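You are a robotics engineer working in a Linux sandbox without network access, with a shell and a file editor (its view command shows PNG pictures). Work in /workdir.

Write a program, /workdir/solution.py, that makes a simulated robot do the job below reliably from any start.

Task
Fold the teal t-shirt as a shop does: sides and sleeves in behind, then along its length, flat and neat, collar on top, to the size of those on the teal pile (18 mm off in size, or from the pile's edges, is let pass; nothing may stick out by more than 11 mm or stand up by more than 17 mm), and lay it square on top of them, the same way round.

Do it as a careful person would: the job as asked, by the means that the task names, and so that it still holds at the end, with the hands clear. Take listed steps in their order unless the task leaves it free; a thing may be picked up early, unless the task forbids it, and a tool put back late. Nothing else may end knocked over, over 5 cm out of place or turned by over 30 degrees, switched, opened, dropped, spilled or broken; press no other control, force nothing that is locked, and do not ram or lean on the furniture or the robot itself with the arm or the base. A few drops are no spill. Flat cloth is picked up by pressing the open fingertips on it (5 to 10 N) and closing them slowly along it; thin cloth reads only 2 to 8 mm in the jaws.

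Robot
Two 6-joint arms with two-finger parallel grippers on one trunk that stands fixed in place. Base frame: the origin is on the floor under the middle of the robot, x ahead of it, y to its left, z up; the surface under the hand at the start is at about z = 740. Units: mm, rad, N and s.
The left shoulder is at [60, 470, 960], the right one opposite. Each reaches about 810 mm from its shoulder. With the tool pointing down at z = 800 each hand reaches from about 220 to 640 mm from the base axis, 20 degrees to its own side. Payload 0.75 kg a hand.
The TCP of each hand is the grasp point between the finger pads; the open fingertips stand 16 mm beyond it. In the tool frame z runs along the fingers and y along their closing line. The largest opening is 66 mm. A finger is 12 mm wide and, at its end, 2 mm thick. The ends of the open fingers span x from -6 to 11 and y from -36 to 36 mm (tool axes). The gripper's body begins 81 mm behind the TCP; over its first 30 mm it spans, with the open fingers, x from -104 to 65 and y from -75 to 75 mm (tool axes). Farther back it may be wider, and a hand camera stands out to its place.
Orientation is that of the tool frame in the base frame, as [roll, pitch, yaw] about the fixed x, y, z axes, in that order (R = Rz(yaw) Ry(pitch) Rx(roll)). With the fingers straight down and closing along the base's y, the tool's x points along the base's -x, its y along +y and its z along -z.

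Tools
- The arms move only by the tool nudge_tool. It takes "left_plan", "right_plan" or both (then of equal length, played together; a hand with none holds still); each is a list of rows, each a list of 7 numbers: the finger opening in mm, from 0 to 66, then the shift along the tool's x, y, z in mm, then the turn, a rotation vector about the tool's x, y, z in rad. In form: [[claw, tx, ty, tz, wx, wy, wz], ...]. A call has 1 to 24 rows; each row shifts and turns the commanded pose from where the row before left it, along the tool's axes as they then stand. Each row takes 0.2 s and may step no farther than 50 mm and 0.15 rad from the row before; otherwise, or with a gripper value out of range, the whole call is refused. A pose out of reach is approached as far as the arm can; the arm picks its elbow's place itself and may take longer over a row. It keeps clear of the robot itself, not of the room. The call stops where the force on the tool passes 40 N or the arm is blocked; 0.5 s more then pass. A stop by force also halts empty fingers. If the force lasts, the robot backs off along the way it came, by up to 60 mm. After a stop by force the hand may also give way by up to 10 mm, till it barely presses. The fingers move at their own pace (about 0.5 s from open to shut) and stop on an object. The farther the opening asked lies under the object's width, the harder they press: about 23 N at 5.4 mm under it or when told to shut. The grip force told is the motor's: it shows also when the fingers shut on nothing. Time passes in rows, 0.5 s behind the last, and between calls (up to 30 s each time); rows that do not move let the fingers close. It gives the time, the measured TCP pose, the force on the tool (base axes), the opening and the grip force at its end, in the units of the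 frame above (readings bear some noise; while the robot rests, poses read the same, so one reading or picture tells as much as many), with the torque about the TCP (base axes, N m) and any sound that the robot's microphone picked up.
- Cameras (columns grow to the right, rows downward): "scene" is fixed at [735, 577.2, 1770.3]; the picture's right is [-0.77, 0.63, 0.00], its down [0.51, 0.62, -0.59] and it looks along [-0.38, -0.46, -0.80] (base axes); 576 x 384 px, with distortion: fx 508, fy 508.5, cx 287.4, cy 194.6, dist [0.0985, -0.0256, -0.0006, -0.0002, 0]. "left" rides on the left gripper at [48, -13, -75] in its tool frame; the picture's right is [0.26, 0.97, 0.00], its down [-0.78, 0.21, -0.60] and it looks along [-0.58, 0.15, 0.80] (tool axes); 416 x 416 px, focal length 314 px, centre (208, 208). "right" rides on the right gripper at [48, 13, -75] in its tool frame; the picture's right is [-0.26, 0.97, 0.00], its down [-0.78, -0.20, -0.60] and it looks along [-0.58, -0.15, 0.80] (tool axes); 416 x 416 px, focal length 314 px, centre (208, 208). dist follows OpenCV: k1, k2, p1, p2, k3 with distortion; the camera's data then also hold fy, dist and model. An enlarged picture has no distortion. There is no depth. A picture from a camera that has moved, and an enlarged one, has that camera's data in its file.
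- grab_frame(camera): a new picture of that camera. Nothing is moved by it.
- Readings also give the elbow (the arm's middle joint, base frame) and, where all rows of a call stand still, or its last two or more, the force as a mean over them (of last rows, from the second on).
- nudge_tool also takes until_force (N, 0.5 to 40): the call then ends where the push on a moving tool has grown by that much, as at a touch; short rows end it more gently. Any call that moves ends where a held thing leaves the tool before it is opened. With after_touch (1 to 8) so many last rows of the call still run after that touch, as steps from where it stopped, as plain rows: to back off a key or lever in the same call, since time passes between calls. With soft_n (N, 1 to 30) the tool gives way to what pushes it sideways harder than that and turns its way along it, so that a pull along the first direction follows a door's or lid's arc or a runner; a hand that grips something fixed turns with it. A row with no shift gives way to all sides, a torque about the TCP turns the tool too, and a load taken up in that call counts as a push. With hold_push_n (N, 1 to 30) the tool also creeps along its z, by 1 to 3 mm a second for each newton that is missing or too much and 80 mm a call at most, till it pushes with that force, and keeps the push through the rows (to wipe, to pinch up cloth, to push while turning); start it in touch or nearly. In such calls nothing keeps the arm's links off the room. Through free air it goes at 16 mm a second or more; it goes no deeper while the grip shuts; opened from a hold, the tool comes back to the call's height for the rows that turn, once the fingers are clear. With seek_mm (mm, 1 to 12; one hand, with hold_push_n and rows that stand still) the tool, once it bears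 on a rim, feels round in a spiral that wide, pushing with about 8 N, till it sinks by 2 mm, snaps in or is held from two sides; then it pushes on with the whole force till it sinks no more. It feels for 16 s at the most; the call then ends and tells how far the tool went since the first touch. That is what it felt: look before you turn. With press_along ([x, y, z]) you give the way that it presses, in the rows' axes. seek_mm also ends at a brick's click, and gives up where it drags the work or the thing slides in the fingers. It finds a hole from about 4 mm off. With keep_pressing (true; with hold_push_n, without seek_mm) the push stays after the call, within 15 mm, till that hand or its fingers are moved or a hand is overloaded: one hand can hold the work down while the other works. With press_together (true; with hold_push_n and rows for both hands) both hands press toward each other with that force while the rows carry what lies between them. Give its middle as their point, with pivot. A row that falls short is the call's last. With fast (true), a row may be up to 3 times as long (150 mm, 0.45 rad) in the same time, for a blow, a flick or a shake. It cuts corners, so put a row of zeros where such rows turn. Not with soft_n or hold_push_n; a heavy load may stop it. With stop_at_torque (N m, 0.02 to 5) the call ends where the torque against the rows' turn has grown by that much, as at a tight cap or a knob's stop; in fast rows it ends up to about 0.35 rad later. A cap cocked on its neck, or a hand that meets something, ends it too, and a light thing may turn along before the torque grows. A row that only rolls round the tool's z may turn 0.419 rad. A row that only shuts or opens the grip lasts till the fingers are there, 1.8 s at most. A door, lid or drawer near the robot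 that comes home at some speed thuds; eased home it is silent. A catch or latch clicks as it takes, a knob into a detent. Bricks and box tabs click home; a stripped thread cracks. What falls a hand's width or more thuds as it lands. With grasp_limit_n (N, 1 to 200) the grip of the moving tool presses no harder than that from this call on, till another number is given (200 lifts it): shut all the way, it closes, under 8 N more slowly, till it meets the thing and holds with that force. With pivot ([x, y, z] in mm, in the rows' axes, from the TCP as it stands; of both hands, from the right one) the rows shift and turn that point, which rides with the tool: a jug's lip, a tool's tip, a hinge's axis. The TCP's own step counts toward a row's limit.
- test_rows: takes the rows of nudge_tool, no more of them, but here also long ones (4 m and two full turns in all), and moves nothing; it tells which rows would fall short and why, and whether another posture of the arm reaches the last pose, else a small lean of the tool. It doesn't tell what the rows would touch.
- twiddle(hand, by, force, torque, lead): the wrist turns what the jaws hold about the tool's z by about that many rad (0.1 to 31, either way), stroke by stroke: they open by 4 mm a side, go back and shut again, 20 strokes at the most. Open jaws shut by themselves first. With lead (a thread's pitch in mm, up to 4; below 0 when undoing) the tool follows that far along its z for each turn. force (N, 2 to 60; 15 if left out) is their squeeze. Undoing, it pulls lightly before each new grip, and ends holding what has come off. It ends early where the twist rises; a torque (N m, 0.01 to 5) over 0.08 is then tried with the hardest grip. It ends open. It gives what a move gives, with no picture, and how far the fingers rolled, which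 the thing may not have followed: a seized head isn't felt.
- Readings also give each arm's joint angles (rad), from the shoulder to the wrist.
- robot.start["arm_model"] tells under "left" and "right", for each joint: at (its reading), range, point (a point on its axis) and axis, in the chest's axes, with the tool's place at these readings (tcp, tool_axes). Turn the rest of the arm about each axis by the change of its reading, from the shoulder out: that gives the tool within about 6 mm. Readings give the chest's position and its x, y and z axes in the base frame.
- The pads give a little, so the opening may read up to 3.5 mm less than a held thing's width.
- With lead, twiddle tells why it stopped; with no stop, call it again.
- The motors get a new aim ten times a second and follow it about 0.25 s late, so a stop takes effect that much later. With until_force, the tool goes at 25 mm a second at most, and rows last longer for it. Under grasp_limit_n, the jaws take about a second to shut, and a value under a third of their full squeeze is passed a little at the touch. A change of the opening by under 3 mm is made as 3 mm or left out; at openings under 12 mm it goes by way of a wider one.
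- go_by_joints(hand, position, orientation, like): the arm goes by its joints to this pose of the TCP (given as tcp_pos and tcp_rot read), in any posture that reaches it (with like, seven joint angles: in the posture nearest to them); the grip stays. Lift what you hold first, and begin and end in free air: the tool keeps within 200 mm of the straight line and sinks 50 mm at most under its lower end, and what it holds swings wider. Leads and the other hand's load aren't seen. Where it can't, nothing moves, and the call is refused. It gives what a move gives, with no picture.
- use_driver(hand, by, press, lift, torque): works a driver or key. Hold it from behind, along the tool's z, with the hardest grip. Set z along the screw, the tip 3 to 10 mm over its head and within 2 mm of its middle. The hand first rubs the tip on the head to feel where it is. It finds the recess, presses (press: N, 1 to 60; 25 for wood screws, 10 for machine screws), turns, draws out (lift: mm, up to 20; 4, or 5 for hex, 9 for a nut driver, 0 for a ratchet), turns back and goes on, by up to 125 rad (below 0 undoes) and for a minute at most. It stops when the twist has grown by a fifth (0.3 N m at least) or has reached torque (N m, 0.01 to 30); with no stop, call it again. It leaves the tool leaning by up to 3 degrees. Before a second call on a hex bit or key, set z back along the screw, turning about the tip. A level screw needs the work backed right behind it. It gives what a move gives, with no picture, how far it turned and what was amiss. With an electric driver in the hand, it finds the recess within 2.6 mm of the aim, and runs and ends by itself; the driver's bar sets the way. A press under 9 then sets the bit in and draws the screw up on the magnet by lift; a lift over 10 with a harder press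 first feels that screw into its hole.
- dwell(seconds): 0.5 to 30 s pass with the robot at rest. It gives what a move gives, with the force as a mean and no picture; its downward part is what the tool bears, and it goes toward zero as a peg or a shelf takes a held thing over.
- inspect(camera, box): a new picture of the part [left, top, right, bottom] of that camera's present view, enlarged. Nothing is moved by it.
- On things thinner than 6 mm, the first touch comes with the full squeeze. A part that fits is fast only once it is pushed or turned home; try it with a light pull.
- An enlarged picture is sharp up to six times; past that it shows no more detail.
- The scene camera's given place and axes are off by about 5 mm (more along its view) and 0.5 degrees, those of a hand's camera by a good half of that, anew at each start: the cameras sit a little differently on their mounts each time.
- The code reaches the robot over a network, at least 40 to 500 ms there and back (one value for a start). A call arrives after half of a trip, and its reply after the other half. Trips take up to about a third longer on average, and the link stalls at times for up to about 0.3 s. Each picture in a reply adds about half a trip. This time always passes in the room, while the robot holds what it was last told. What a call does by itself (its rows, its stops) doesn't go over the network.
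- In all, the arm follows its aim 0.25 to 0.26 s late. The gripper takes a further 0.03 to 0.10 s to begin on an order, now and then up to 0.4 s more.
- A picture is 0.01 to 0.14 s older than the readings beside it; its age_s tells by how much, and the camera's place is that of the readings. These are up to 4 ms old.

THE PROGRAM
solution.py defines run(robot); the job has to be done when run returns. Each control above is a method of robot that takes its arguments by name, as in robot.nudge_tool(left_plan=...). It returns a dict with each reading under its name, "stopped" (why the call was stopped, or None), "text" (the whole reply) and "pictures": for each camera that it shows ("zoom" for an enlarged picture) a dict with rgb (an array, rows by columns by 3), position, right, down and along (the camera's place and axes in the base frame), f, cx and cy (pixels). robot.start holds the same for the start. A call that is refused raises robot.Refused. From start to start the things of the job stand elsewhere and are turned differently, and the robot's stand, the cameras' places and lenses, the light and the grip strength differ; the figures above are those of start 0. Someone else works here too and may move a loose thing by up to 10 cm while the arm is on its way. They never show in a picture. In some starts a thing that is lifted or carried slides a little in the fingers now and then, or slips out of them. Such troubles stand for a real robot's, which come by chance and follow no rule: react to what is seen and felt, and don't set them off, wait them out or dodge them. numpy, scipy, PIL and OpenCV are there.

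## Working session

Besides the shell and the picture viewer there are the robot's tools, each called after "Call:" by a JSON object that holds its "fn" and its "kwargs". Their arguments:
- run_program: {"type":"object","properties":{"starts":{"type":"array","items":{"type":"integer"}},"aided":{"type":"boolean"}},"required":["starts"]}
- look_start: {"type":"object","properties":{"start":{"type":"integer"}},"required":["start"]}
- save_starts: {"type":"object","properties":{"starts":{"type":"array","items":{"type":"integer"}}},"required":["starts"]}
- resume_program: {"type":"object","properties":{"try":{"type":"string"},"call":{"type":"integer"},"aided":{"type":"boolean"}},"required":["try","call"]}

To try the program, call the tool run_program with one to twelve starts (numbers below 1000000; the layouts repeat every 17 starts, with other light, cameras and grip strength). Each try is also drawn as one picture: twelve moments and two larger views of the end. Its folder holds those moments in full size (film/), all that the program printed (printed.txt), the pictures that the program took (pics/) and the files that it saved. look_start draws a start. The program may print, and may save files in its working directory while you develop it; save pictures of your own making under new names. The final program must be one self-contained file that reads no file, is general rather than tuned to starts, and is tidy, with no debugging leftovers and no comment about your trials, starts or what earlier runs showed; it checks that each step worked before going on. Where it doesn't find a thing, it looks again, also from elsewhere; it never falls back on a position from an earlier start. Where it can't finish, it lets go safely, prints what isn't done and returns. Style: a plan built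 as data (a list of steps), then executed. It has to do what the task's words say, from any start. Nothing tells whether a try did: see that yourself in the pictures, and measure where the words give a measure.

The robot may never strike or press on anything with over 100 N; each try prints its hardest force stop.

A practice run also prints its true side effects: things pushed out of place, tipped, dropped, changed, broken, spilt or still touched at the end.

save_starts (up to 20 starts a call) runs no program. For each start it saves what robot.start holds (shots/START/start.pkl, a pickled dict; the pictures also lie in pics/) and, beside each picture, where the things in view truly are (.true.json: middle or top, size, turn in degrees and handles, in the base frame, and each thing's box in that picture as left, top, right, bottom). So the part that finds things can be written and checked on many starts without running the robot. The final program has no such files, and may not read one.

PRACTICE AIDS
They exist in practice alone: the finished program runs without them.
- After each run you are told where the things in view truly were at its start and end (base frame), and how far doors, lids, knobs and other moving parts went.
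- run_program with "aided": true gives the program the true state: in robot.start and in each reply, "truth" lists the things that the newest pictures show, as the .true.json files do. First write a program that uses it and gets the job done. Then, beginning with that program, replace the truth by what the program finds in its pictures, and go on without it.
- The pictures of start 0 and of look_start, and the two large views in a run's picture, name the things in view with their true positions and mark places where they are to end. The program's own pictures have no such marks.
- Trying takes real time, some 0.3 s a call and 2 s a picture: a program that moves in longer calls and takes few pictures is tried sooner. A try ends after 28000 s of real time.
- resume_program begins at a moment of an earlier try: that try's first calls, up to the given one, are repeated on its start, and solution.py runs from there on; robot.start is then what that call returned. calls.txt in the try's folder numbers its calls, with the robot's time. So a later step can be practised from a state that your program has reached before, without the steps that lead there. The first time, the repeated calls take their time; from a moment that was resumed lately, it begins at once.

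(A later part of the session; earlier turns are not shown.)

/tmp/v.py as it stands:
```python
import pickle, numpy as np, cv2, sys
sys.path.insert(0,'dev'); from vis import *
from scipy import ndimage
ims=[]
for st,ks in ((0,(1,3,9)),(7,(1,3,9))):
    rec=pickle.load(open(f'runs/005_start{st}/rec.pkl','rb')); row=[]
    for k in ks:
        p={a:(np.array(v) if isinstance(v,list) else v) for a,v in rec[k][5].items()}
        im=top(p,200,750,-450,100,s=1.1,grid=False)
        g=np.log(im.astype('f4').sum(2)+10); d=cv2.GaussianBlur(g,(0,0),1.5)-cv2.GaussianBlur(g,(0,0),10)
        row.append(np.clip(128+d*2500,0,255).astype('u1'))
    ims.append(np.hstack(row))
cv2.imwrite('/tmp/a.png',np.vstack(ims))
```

```bash
cd /workdir; cat d3/c.py d3/d.py
```

```text
# ---------------------------------------------------------------- moving

CLOSING = (1, 1, 1, 0.7, 0.35, 0)
PLAY = np.array([9, 9, 9, 0.04, 0.04, 0.04])


def twist(a, b):
    return 20 * Rotation.from_matrix(axes(a).T @ axes(a + (b - a) / 20)).magnitude()


def row(a, b, gap):
    rot = axes(a)
    return [float(v) for v in (gap, *(rot.T @ (b - a)[:3]), *Rotation.from_matrix(rot.T @ axes(b)).as_rotvec())]


def rows_needed(legs, step, angle):
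    return 1 + int(max(max(np.linalg.norm((b - a)[:3]) / step, twist(a, b) / angle) for a, b in legs.values()))


def path(*stations):
    """Turns a list of poses for both hands into a list for each hand."""
    return {h: [station[h] for station in stations] for h in stations[0]}


class Arms:
    """Moves the hands along true poses in the base frame, and looks through their cameras."""

    def __init__(self, robot):
        self.robot, self.reading, self.calibration = robot, robot.start, Calibration()
        self.command = {h: self.read(h) for h in HANDS}
        self.gap = dict.fromkeys(HANDS, OPEN)

    def read(self, hand):
        rot = Rotation.from_euler('xyz', self.reading[hand + '_tcp_rot']).as_matrix()
        return pose_of(hand, np.array(self.reading[hand + '_tcp_pos'], float), rot)

    def where(self, hand):
        return with_offsets(hand, self.read(hand), self.calibration.offsets(hand))

    def aim(self, hand, rise=0.):
        return with_offsets(hand, self.command[hand], self.calibration.offsets(hand)) + shift(rise=rise)

    def command_for(self, hand, q):
        return with_offsets(hand, within_reach(hand, q), -self.calibration.offsets(hand))

    def held(self, hand):
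        """How thick the cloth in a hand is."""
        gap = self.reading[hand + '_finger_gap']
        return gap if self.gap[hand] == 0 and gap < 22 else 0.

    def holds(self, hand, least=1.):
        return self.held(hand) > least

    def catch_up(self, hand):
        """Where a row falls short, the robot's command stays behind the one that is kept here."""
        lag = self.read(hand) - self.command[hand]
        lag[5] = wrap(lag[5])
        self.command[hand] += lag - np.clip(lag, -PLAY, PLAY)

    def view(self, hand):
        view = View(hand, self.robot.grab_frame(camera=hand)['pictures'][hand], self.read(hand))
        self.calibration.correct([view])
        self.catch_up(hand)
        keep_view(view)  # DEV
        return view

    def look(self, **poses):
        self.move(gaps=dict.fromkeys(poses, OPEN), **poses)
        return [self.view(h) for h in poses]

    def in_rows(self, steps):
        """The steps from the present command on, those that are too long for one row in parts."""
        before, parts = self.command, []
        for step in steps:
            count = rows_needed({h: (before[h], q) for h, (q, _) in step.items()}, 49, 0.142)
            parts += [{h: (before[h] + (q - before[h]) * k / count, gap) for h, (q, gap) in step.items()}
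                      for k in range(1, count + 1)]
            before = {h: q for h, (q, _) in step.items()}
        return parts

    def play(self, tracks, push=None):
        """Plays equally long lists of (commanded pose, gap), one for each hand named; with push, pressing down."""
        steps, shortfalls = [dict(zip(tracks, step)) for step in zip(*tracks.values())], 0
        while steps:
            steps, call = self.in_rows(steps), {}
            for hand in tracks:
                poses = [self.command[hand]] + [step[hand][0] for step in steps[:24]]
                call[hand + '_plan'] = [row(a, b, step[hand][1]) for a, b, step in zip(poses, poses[1:], steps)]
            if push:
                down = unit(sum(axes(self.command[h]).T @ -UP for h in tracks))
                call.update(hold_push_n=push, press_along=[float(v) for v in down])
            try:
                self.reading = self.robot.nudge_tool(**call)
            except self.robot.Refused as refusal:
                raise Trouble(f'a move was refused: {refusal}')
            short = dict(re.findall(r'(left|right) hand out of reach.*?row (\d+)', self.reading['text']))
            done = min([24, len(steps), *map(int, short.values())])
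            for hand, (q, gap) in steps[done - 1].items():
                self.command[hand], self.gap[hand] = q.copy(), gap
            note_move(self, tracks, 60 * len(short))  # DEV
            if self.reading['stopped']:
                self.command.update({h: self.read(h) for h in tracks})
                raise Trouble(self.reading['stopped'])
            for hand in short:
                self.catch_up(hand)
            shortfalls += bool(short)
            expect(shortfalls < 6, 'a hand fell short of its aim')
            steps = steps[done + (bool(short) and len(steps) > done + 1):]

    def move(self, step=45., gaps=None, rest=0, push=None, **paths):
        """Takes the hands together through lists of poses; the fingers go to gaps as they set off."""
        gaps = {h: (gaps or {}).get(h, self.gap[h]) for h in paths}
        paths = {h: [self.aim(h)] + list(np.atleast_2d(p)) for h, p in paths.items()}
        tracks = {h: [] for h in paths}
        for leg in range(len(next(iter(paths.values()))) - 1):
            ends = {h: (p[leg], p[leg + 1]) for h, p in paths.items()}
            count = rows_needed(ends, step, 0.125)
            for hand, (a, b) in ends.items():
                tracks[hand] += [(self.command_for(hand, a + (b - a) * k / count), gaps[hand]) for k in range(1, count + 1)]
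        self.play({h: track + track[-1:] * rest for h, track in tracks.items()}, push)

    def carry(self, step=45., rest=0, **paths):
        """A move in which the hands that are shut must keep their cloth."""
        self.move(step, rest=rest, **paths)
        expect(all(self.holds(h) for h in HANDS if self.gap[h] == 0), 'the cloth slipped out of a hand')

    def lags(self, **goals):
        """What the soft joints leave between the hands and their goals."""
        return {h: pose(np.clip((self.aim(h) - self.where(h))[:3], -30, 30)) for h in goals}

    def settle(self, **goals):
        self.move(**{h: goals[h] + lag for h, lag in self.lags(**goals).items()})

    def pinch(self, width, push, **poses):
        """Presses the open fingertips on the cloth under the poses and closes them along it."""
        wanted = poses  # DEV
        poses = {h: q - shift(3.5 * way(azimuth(h, q)) + 5.5 * q[3:5]) for h, q in poses.items()}
        self.move(gaps=dict.fromkeys(poses, width), **{h: [q + shift(rise=75), q + shift(rise=18)] for h, q in poses.items()})
        if max(np.linalg.norm((q - self.where(h))[:3]) for h, q in poses.items()) > 42:
            self.settle(**{h: q + shift(rise=18) for h, q in poses.items()})
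        goals = {h: self.command[h] + pose(np.clip((q - self.where(h))[:3] + 3 * UP, [-20, -20, -38], 20)) for h, q in poses.items()}
        try:
            self.play({h: [(goal, width * share) for share in CLOSING] for h, goal in goals.items()}, push)
            shut = all(self.reading[h + '_finger_gap'] < 22 for h in poses)
        except Trouble:
            shut = False
        if not shut:
            log('   RECLOSE')  # DEV
            self.play({h: [(self.command[h] - shift(rise=8), 0.)] * 3 for h in poses})
        for hand in poses:
            self.command[hand][2] = self.read(hand)[2] - 10
            log('   pinch miss', hand, (fingertips(self.where(hand)) - fingertips(wanted[hand])).round(1), 'gap', self.reading[hand + '_finger_gap'])  # DEV

    def grasp(self, width, poses, deeper, push=7., least=2.3):
        """Pinches, and again a little deeper with each hand that has got too little."""
        expect(all(q is not None for q in poses.values()), 'the cloth lies out of reach')
        for _ in range(3):
            self.pinch(width, push, **poses)
            poses = {h: q + shift(deeper[h]) for h, q in poses.items() if not self.holds(h, least)}
            if not poses:
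                return
        expect(all(self.holds(h) for h in poses), 'the fingers did not get the cloth')

    def release(self, hands, gap, wipe=(0., 0.), rise=130.):
        """Opens the fingers while they wipe that way, then lifts them off the cloth."""
        try:
            ends = {h: self.command_for(h, self.aim(h) + shift(wipe)) - self.command[h] for h in hands}
            self.play({h: [(self.command[h] + ends[h] * gone, gap * share)
                           for gone, share in ((.25, .35), (.6, .7), (.9, 1), (1, 1))] for h in hands})
        except Trouble as trouble:
            print('while letting go:', trouble)
        self.move(gaps=dict.fromkeys(hands, gap), **{h: [self.aim(h, 40), self.aim(h, rise)] for h in hands})


class Pair:
    """Both hands with cloth between them, placed as one; the heading is the way from the right hand to the left."""

    def __init__(self, arms):
        self.start = {h: arms.where(h) for h in HANDS}
        left, right = (fingertips(self.start[h])[:2] for h in HANDS)
        self.middle, self.span = (left + right) / 2, np.linalg.norm(left - right)
        self.heading = np.pi / 2 + wrap(angle_of(left - right) - np.pi / 2)
        log('PAIR', self.middle.round(1), round(self.span, 1), round(self.heading, 3))  # DEV

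    def __call__(self, middle, heading, height, forward=0., inward=(0., 0.), keep=0., slack=0.):
        """The fingers lean forward and inward by so much, and keep this share of the slant that they pinched with."""
        line, poses = way(heading), {}
        for (hand, side), toward in zip(SIDE.items(), inward):
            start = self.start[hand]
            square = np.pi * np.round((start[5] - self.heading) / np.pi)
            yaw = heading + square + keep * (start[5] - self.heading - square)
            lean = -forward * across(line) - side * toward * line + keep * spin(start[3:5], heading - self.heading)
            poses[hand] = fingers_at(hand, middle + side * line * (self.span - slack) / 2, height, yaw, lean)
        return poses


# ---------------------------------------------------------------- sliding the pile

PILE_HALF = np.array([121., 107.])
PILE_TOP, PILE_GYRATION = 41., 88.


def footprint(place, margin):
    """The map's cells under the pile when it has this place (x, y, turn)."""
    return (np.abs(spin(MAP - place[:2], -place[2])) < PILE_HALF + margin).all(2)


def beyond(v):
    return np.maximum(v, 0)


def grid(*ranges):
    return np.stack(np.meshgrid(*ranges, indexing='ij'), -1).reshape(-1, len(ranges))


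def fit_pile(cloth, near, turns, margin):
    """The place at which the pile's tapering shape lies best along the cloth's outline, and how well: 1 if all round."""
    offsets = CELL * (np.moveaxis(np.indices((191, 191)), 0, -1) - 95.)
    window = np.ix_(*(np.flatnonzero(np.abs(line - at_) < 320) for line, at_ in ((MAP[:, 0, 0], near[0]), (MAP[0, :, 1], near[1]))))
    scores = []
    for angle in turns:
        along, aside = np.moveaxis(spin(offsets, 0.025 - angle), -1, 0)
        out = np.maximum(np.abs(along) - PILE_HALF[0] + 7, np.abs(aside) - PILE_HALF[1] + 9 - 0.055 * along) - margin
        inner, outer = (np.abs(out - side) < 8 for side in (-8, 8))
        stamp = inner / inner.sum() - outer / outer.sum()
        scores.append(cv2.filter2D(cloth[window].astype(np.float32), -1, stamp, borderType=cv2.BORDER_CONSTANT))
    weights = beyond(np.array(scores) - np.max(scores) + 0.06)
    weights /= weights.sum()
    return np.array([*np.einsum('kij,ijn->n', weights, MAP[window]), weights.sum((1, 2)) @ turns]), np.max(scores)


class Push:
    """The arcs that take the pile from places to others when the right fingertips push on one of its faces."""

    def __init__(self, start, end, fence):
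        start, end = np.broadcast_arrays(np.atleast_2d(start), np.atleast_2d(end))
        change = end - start
        turned = change[:, 2]
        self.travel = np.hypot(change[:, 0], change[:, 1]) / np.sinc(turned / 2 / np.pi) + 1e-6
        heading = np.arctan2(change[:, 1], change[:, 0]) - turned / 2 - start[:, 2]
        face = np.round(heading / (np.pi / 2)).astype(int)
        skew, depth, breadth = heading - face * np.pi / 2, PILE_HALF[face % 2], PILE_HALF[1 - face % 2]
        ideal_spot = (-turned / self.travel * PILE_GYRATION ** 2 - depth * np.sin(skew)) / np.cos(skew)
        spot = np.clip(ideal_spot, 52 - breadth, breadth - 52)
        share = np.linspace(0, 1, 13)[:, None]
        chord = self.travel * share * np.sinc(turned * share / 2 / np.pi)
        course = start[:, 2] + heading + turned * share / 2
        self.places = start + np.stack([chord * np.cos(course), chord * np.sin(course), turned * share], -1)
        self.facing = self.places[..., 2] + face * np.pi / 2
        self.tips = self.places[..., :2] + spin(np.stack([-depth - 6, spot], -1), self.facing)
        slip = self.travel * (0.25 * np.abs(skew) + beyond(np.abs(skew) - 0.15))
        self.cost = (0.02 * self.travel + 1.5 * slip + 60 * beyond(np.abs(skew) - 0.35) + 8 * (spot / 60) ** 2
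                     + 0.8 * beyond(np.abs(ideal_spot - spot) - 12) + 2 * self.clash(*fence))

    def clash(self, post, outward):
        """By how much the hand leaves its reach, or it or the pile meets the trunk or crosses the fence."""
        ahead = np.stack([np.cos(self.facing), np.sin(self.facing)], -1)
        wrist = np.linalg.norm(self.tips - 50 * ahead - SHOULDER['right'][:2], axis=-1)
        hand = (beyond(wrist - 595) + beyond(260 - wrist) + beyond((self.tips - post) @ outward + 25)
                + beyond(TRUNK_FRONT + 105 + 55 * beyond(ahead[..., 0]) - self.tips[..., 0]))
        corners = self.places[:, :, None, :2] + spin(PILE_HALF * grid((1, -1), (1, -1)), self.places[..., 2:])
        pile = (beyond(TRUNK_FRONT + 45 - corners[..., 0]) + beyond((corners - post) @ outward)).max(2)
        return hand.max(0) + beyond(pile - pile[0]).max(0)


def off_goal(places, goal, weights):
    change = np.atleast_2d(places) - goal
    return np.linalg.norm(np.column_stack([spin(change[:, :2], -goal[2]), change[:, 2]]) * weights, axis=1)


def next_push(place, goal, weights, fence):
    """The best push: to a place near the goal, or to one from which a second push gets there."""
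    near = goal + grid(np.arange(-24, 25, 4), np.arange(-24, 25, 4), np.arange(-.25, .26, .025))
    via = grid(np.arange(320, 581, 10), np.arange(-760, -160, 20), np.arange(-.9, .91, .06))
    second = Push(via, goal, fence)
    costs = np.append(0.5 * Push(place, near, fence).cost + 1.5 * off_goal(near, goal, weights),
                      0.3 * Push(place, via, fence).cost + 0.5 * second.cost + 0.015 * second.travel + 14)
    return Push(place, np.vstack([near, via])[costs.argmin()], fence), costs.min()


def push_pile(arms, push):
    """Pushes the bottom shirt along, stretch by stretch, with the open fingertips gliding on the table."""
    facing, tips = push.facing[:, 0], push.tips[:, 0]
    ahead = azimuth('right', tips[6])
    yaw = facing - facing[6] + ahead + wrap(facing[6] - ahead)

    def pushing(k, back=0., height=3.):
        return fingers_at('right', tips[k] - back * way(facing[k]), height, yaw[k], 0.3 * way(facing[k]))

    if max(abs(yaw[k] - azimuth('right', pushing(k, 40)[:3] - WRIST * axes(pushing(k, 40))[:, 2])) for k in (0, 6, 12)) > 2.8:
        yaw -= np.pi * np.sign(yaw[6] - ahead)
    stations = range(0, 13, 1 if push.travel[0] > 240 else 2 if push.travel[0] > 120 else 4)
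    try:
        arms.move(gaps={'right': OPEN}, right=[pushing(0, 55, 170), pushing(0, 42, 22)], left=[parked('left')] * 2)
        arms.settle(right=pushing(0, 40, 6))
        level = arms.aim('right')[2] - pushing(0, 40)[2]
        for stretch in np.array_split(stations, 1 + int(push.travel[0] / 130)) + [[12]]:
            lag = arms.lags(right=None)['right'][:2] * (0.7 if len(stretch) > 1 else 1)
            poses = [pushing(k) + shift(lag, level) for k in stretch]
            try:
                arms.move(30, push=3., right=poses)
            except Trouble:
                arms.move(20, right=[q + shift(rise=6) for q in poses])
    except Trouble as trouble:
        print('while sliding the pile:', trouble)
    arms.command['right'][2] = arms.read('right')[2] - 3
    back = -way(facing[-1])
    arms.move(right=[arms.aim('right', 12) + shift(30 * back), arms.aim('right', 150) + shift(45 * back)])
```

```bash
cd /workdir; cat sim/w5.py; cat d3/dev.py; cat d3/v.py; ls sim; ls; ls runs 2>/dev/null | tail -5; nproc
```

```text
from twin import *
import traceback
def job(n):
    L=P.ORDER[n]; d=f'/workdir/runs/tw_start{L}'; os.system(f'rm -rf {d}; mkdir -p {d}'); os.chdir(d)
    P.V.update(P.variant(n)); P.COUNT.clear(); P.STRIP_WIDTHS[:]=((184,178),(189,183))[P.V['widths']]
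    c=Cloth(lb=13); c.x[:,0]+=290; r=Twin(c,HOME.get(L,HOME[0])); r.start['truth']=[]; j=P.Job(r); j.pile=r.pile.copy(); P.log('layout',L,P.V); j.rims=np.zeros(P.MAP_SHAPE,bool)
    j.rims[:,(P.MAP[0,:,1]>322)&(P.MAP[0,:,1]<354)]=n%2==0
    def pushed(arms,push):
        r.pushing=True; c.box=None; old=r.pile.copy(); PUSH(arms,push); r.pile=push.places[-1,0]+r.rng.normal(0,1,3)*[5,5,.03]; r.pushing=False
        if j.on_pile: c.x[:,:2]=r.pile[:2]+P.spin(c.x[:,:2]-old[:2],r.pile[2]-old[2])
        if r.pile[1]>-320: c.box=(np.array([*r.pile[:2],0]),np.array([122,107,41.]),12,r.pile[2])
    P.push_pile=pushed
    j.overview(name='m4')
    def go(steps):
        for name,step in steps:
            P.log('STEP',name)
            try: step(j); r.out.append(f'{step.__name__} {r.t:.0f}')
            except P.Trouble as e: r.out.append(f'TROUBLE {name} {e}'); return
            except Exception as e: r.out.append(traceback.format_exc()[-700:]); return
    j.by_corner=False; go(P.FOLD[3:])
    if n%2==0: go(P.START_OVER+P.FOLD[:3])
    else:
        P.extra_tests(j,None); go(P.FINISH); go(P.START_OVER+P.FOLD[:1]); go(P.START_OVER+P.FOLD[:1]); j.fetched=True; go(P.START_OVER); go(P.FINISH)
    print(n,L,'\n'.join(r.out),flush=True)
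PUSH=P.push_pile
pmap(job,[int(v) for v in sys.argv[1].split(',')])
import pickle
V={}; KEPT_VIEWS=[]; COUNT={}
def log(*a):
    with open('log.txt','a') as f:
        with np.printoptions(suppress=True,linewidth=250): print(*a,file=f)
def cell_of(xy): return (np.asarray(xy,float)-CORNER)/CELL
CENTRES=[(481,137),(368,-62),(354,35),(353,-45),(352,-45),(439,-117),(393,-25),(523,88),(456,96),(423,118),(534,77),(432,64),(552,118),(475,42),(473,42),(490,-160),(544,92)]
def layout(t): return int(np.argmin(np.linalg.norm(np.array(CENTRES)-t['centre'][:2],axis=1)))
def note_move(s,tracks,off):
    r=s.reading
    with np.printoptions(suppress=True,linewidth=250):
        log(' t',r['time_s'],r['stopped'] or '','SHORT' if off>=60 else '',*[f"| {h[0]} {s.where(h)[:3].round(0)} {s.where(h)[3:].round(2)} err {(s.read(h)-s.command[h])[:3].round(0)} F {r[h+'_ft_force']} gap {r[h+'_finger_gap']}" for h in tracks])
    for l in r['text'].split('\n'):
        if 'reach' in l or 'clear' in l or 'short' in l: log('   NOTE',l[:260])
def keep_view(v):
    KEPT_VIEWS.append(v)
    with open('views.pkl','ab') as f: pickle.dump({k:x for k,x in v.__dict__.items() if k not in ('colours','clear')},f)
    log('  view',len(KEPT_VIEWS)-1,v.hand)
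def shirt_of(r):
    for t in r.get('truth') or []:
        if t['name']=='teal t-shirt': return t
def tell(robot,cams=('right','left','scene')):
    if 'truth' not in robot.start: return
    for c in cams:
        r=robot.grab_frame(camera=c); t=shirt_of(r)
        for u in r.get('truth') or []:
            if u['name']=='folded teal t-shirt': log('  SLAB',u['centre'],u['yaw'])
        if t: log('  TRUTH',{k:t[k] for k in t if k not in ('name','box','handles')}); return t
def draw(views,name=None,height=0.,pts=(),polys=(),box=None,zoom=1):
    out=np.zeros(MAP_SHAPE+(3,),'u1'); W=np.zeros(MAP_SHAPE)
    for v in views:
        seen=v.from_above(height)[3]; w=seen/(np.linalg.norm(MAP-v.eye[:2],axis=2)+0.35*(v.eye[2]-TABLE))
        im=cv2.remap(np.ascontiguousarray(v.rgb),v.pixels(MAP,height),None,cv2.INTER_LINEAR); b=w>W; out[b]=im[b]; W[b]=w[b]
    out=cv2.resize(out,None,fx=zoom,fy=zoom,interpolation=cv2.INTER_CUBIC)
    c=lambda p:tuple(int(round((t+.5)*zoom-.5)) for t in cell_of(p[:2])[::-1])
    for x in range(200,900,100):
        for y in range(-800,600,100): cv2.circle(out,c((x,y)),1 if y and x!=400 else 2,(255,255,0),-1)
    for k,p in enumerate(pts): cv2.circle(out,c(p),3,[(255,0,0),(255,0,255),(0,0,255),(255,255,255)][k%4],1)
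    for k,P in enumerate(polys): cv2.polylines(out,[np.array([c(p) for p in P],'i4')],True,[(255,0,0),(255,0,255),(0,0,255)][k%3],1)
    if box is not None:
        (i0,j0),(i1,j1)=(np.clip(cell_of(b),0,None).astype(int)*zoom for b in (box[:2],box[2:])); out=out[i0:i1,j0:j1]
    out=np.ascontiguousarray(out[::-1,::-1])
    if name: cv2.imwrite(name,out[...,::-1])
    return out
def numbered(name):
    COUNT[name]=COUNT.get(name,-1)+1; return name+('_%d'%COUNT[name] if COUNT[name] else '')
def record(job,views,name,middle=0.):
    t=tell(job.arms.robot,(views[-1].hand,)) if name!='m2' else None
    draw(views,numbered(name)+'.png',zoom=2,box=np.array([170,-340+middle,770,340+middle]),pts=[np.array(c[:2]) for c in t['own_corners']+[t['neck']]] if t else [])
def outline_at(p): return [p[:2]+spin(np.array(k)*[122,107.5],p[2]) for k in ((1,1),(1,-1),(-1,-1),(-1,1))]
def record_pile(job,views,size):
    log('PILE',job.pile.round(2),np.round(size,2)); tell(job.arms.robot,('right',))
    draw(views,numbered('p')+'.png',52 if job.on_pile else 36,zoom=2,box=np.array([*(job.pile[:2]-190),*(job.pile[:2]+190)]),polys=[outline_at(job.pile)])
def zoom(robot,name,p,half=(85,70)):
    c=robot.start['pictures']['scene']
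    d=np.asarray(p,float)-c['position']; x,y=np.array([d@c['right'],d@c['down']])/(d@c['along'])*c['f']+[c['cx'],c['cy']]
    x,y=np.clip(x,half[0],575-half[0]),np.clip(y,half[1],383-half[1]); r=robot.inspect(camera='scene',box=[int(x-half[0]),int(y-half[1]),int(x+half[0]),int(y+half[1])])
    cv2.imwrite(numbered(name)+'.png',r['pictures']['zoom']['rgb'][...,::-1]); t=shirt_of(r)
    if t: log('  TRUTH',name,{k:t[k] for k in t if k not in ('name','box','handles')})
def record_packet(job,views,place,top,name):
    draw(views,numbered(name)+'.png',top+14,zoom=3,box=np.array([*(place[:2]-180),*(place[:2]+180)]),polys=[outline_at(place)])
    s=min(Map(views,top+12).pieces(),key=lambda p:np.linalg.norm(p.middle-place[:2])); u=way(place[2]); e=s.emblem()
    log('PACKET',name,place.round(2),'len',s.span(place[:2],u).round(),'edges',*s.edges(place[:2],u,np.arange(-90,91,30)).round(),'emblem',None if e is None else spin(e-place[:2],-place[2]).round())
    zoom(job.arms.robot,name+'z',at(place[:2],top+20),(70,58))
def finish(job):
    log('HOME',job.home,job.pile); tell(job.arms.robot)
ORDER=[0,1,2,4,6,9,10,11,12,13,15,16]
def variant(n):
    half,widths,width=[(47,0,56),(52,1,62),(47,1,56),(52,0,62),(47,0,62),(52,1,56),(47,1,62),(52,0,56),(47,0,56),(52,1,62),(47,1,62),(52,0,56)][n]
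    return dict(faults=[],half=half,widths=widths,width=width,extra=n%3==0)
def choose_variant(robot):
    L=layout(shirt_of(robot.start)) if shirt_of(robot.start) else -1
    V.update(variant(ORDER.index(L)) if L in ORDER else dict(faults=[],half=50,widths=None,width=58,extra=False)); log('layout',L,V)
    if V['widths'] is not None: STRIP_WIDTHS[:]=((184,178),(189,183))[V['widths']]
def fault(job,name): pass
def extra_tests(job,trouble):
    log('END',trouble)
    if V['extra'] and job.on_pile and job.arms.reading['time_s']<350:
        log('EXTRA',carry_out(job,[('take again',take_again)])); zoom(job.arms.robot,'x1',at(job.pile[:2],120),(130,110)); tell(job.arms.robot)
        job.arms.move(right=[job.arms.aim('right',150)+shift([-20,40]),aloft('right',[350,50,1200]),aloft('right',[320,110,1355])]); zoom(job.arms.robot,'x2',[350,0,950],(200,150))
    elif trouble=='cap': carry_out(job,FINISH[:1])
    finish(job)
cl.py
lib.py
t1.py
t2.py
t3.py
t4.py
t5.py
t6.py
t7.py
t8.py
twin.py
u.py
u1.py
u2.py
u3.py
u4.py
u5.py
u6.py
u7.py
u8.py
u9.py
w1.py
w2.py
w3.py
w4.py
w5.py
__pycache__
af.py
b.sh
d2
d3
dev
endp.py
errs.py
fg.py
fl.py
g.py
gaps.py
gp.py
hang.py
hm.py
ld.py
m3.sh
mk.sh
mock.py
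mont.py
neck.py
pics
pk.py
pushes.py
r.py
rg.py
runs
shots
sim
solution.py
sq.py
start0
sv.py
t_fit.py
tk.py
tw_start4
tw_start5
tw_start6
tw_start7
tw_start9
2
```

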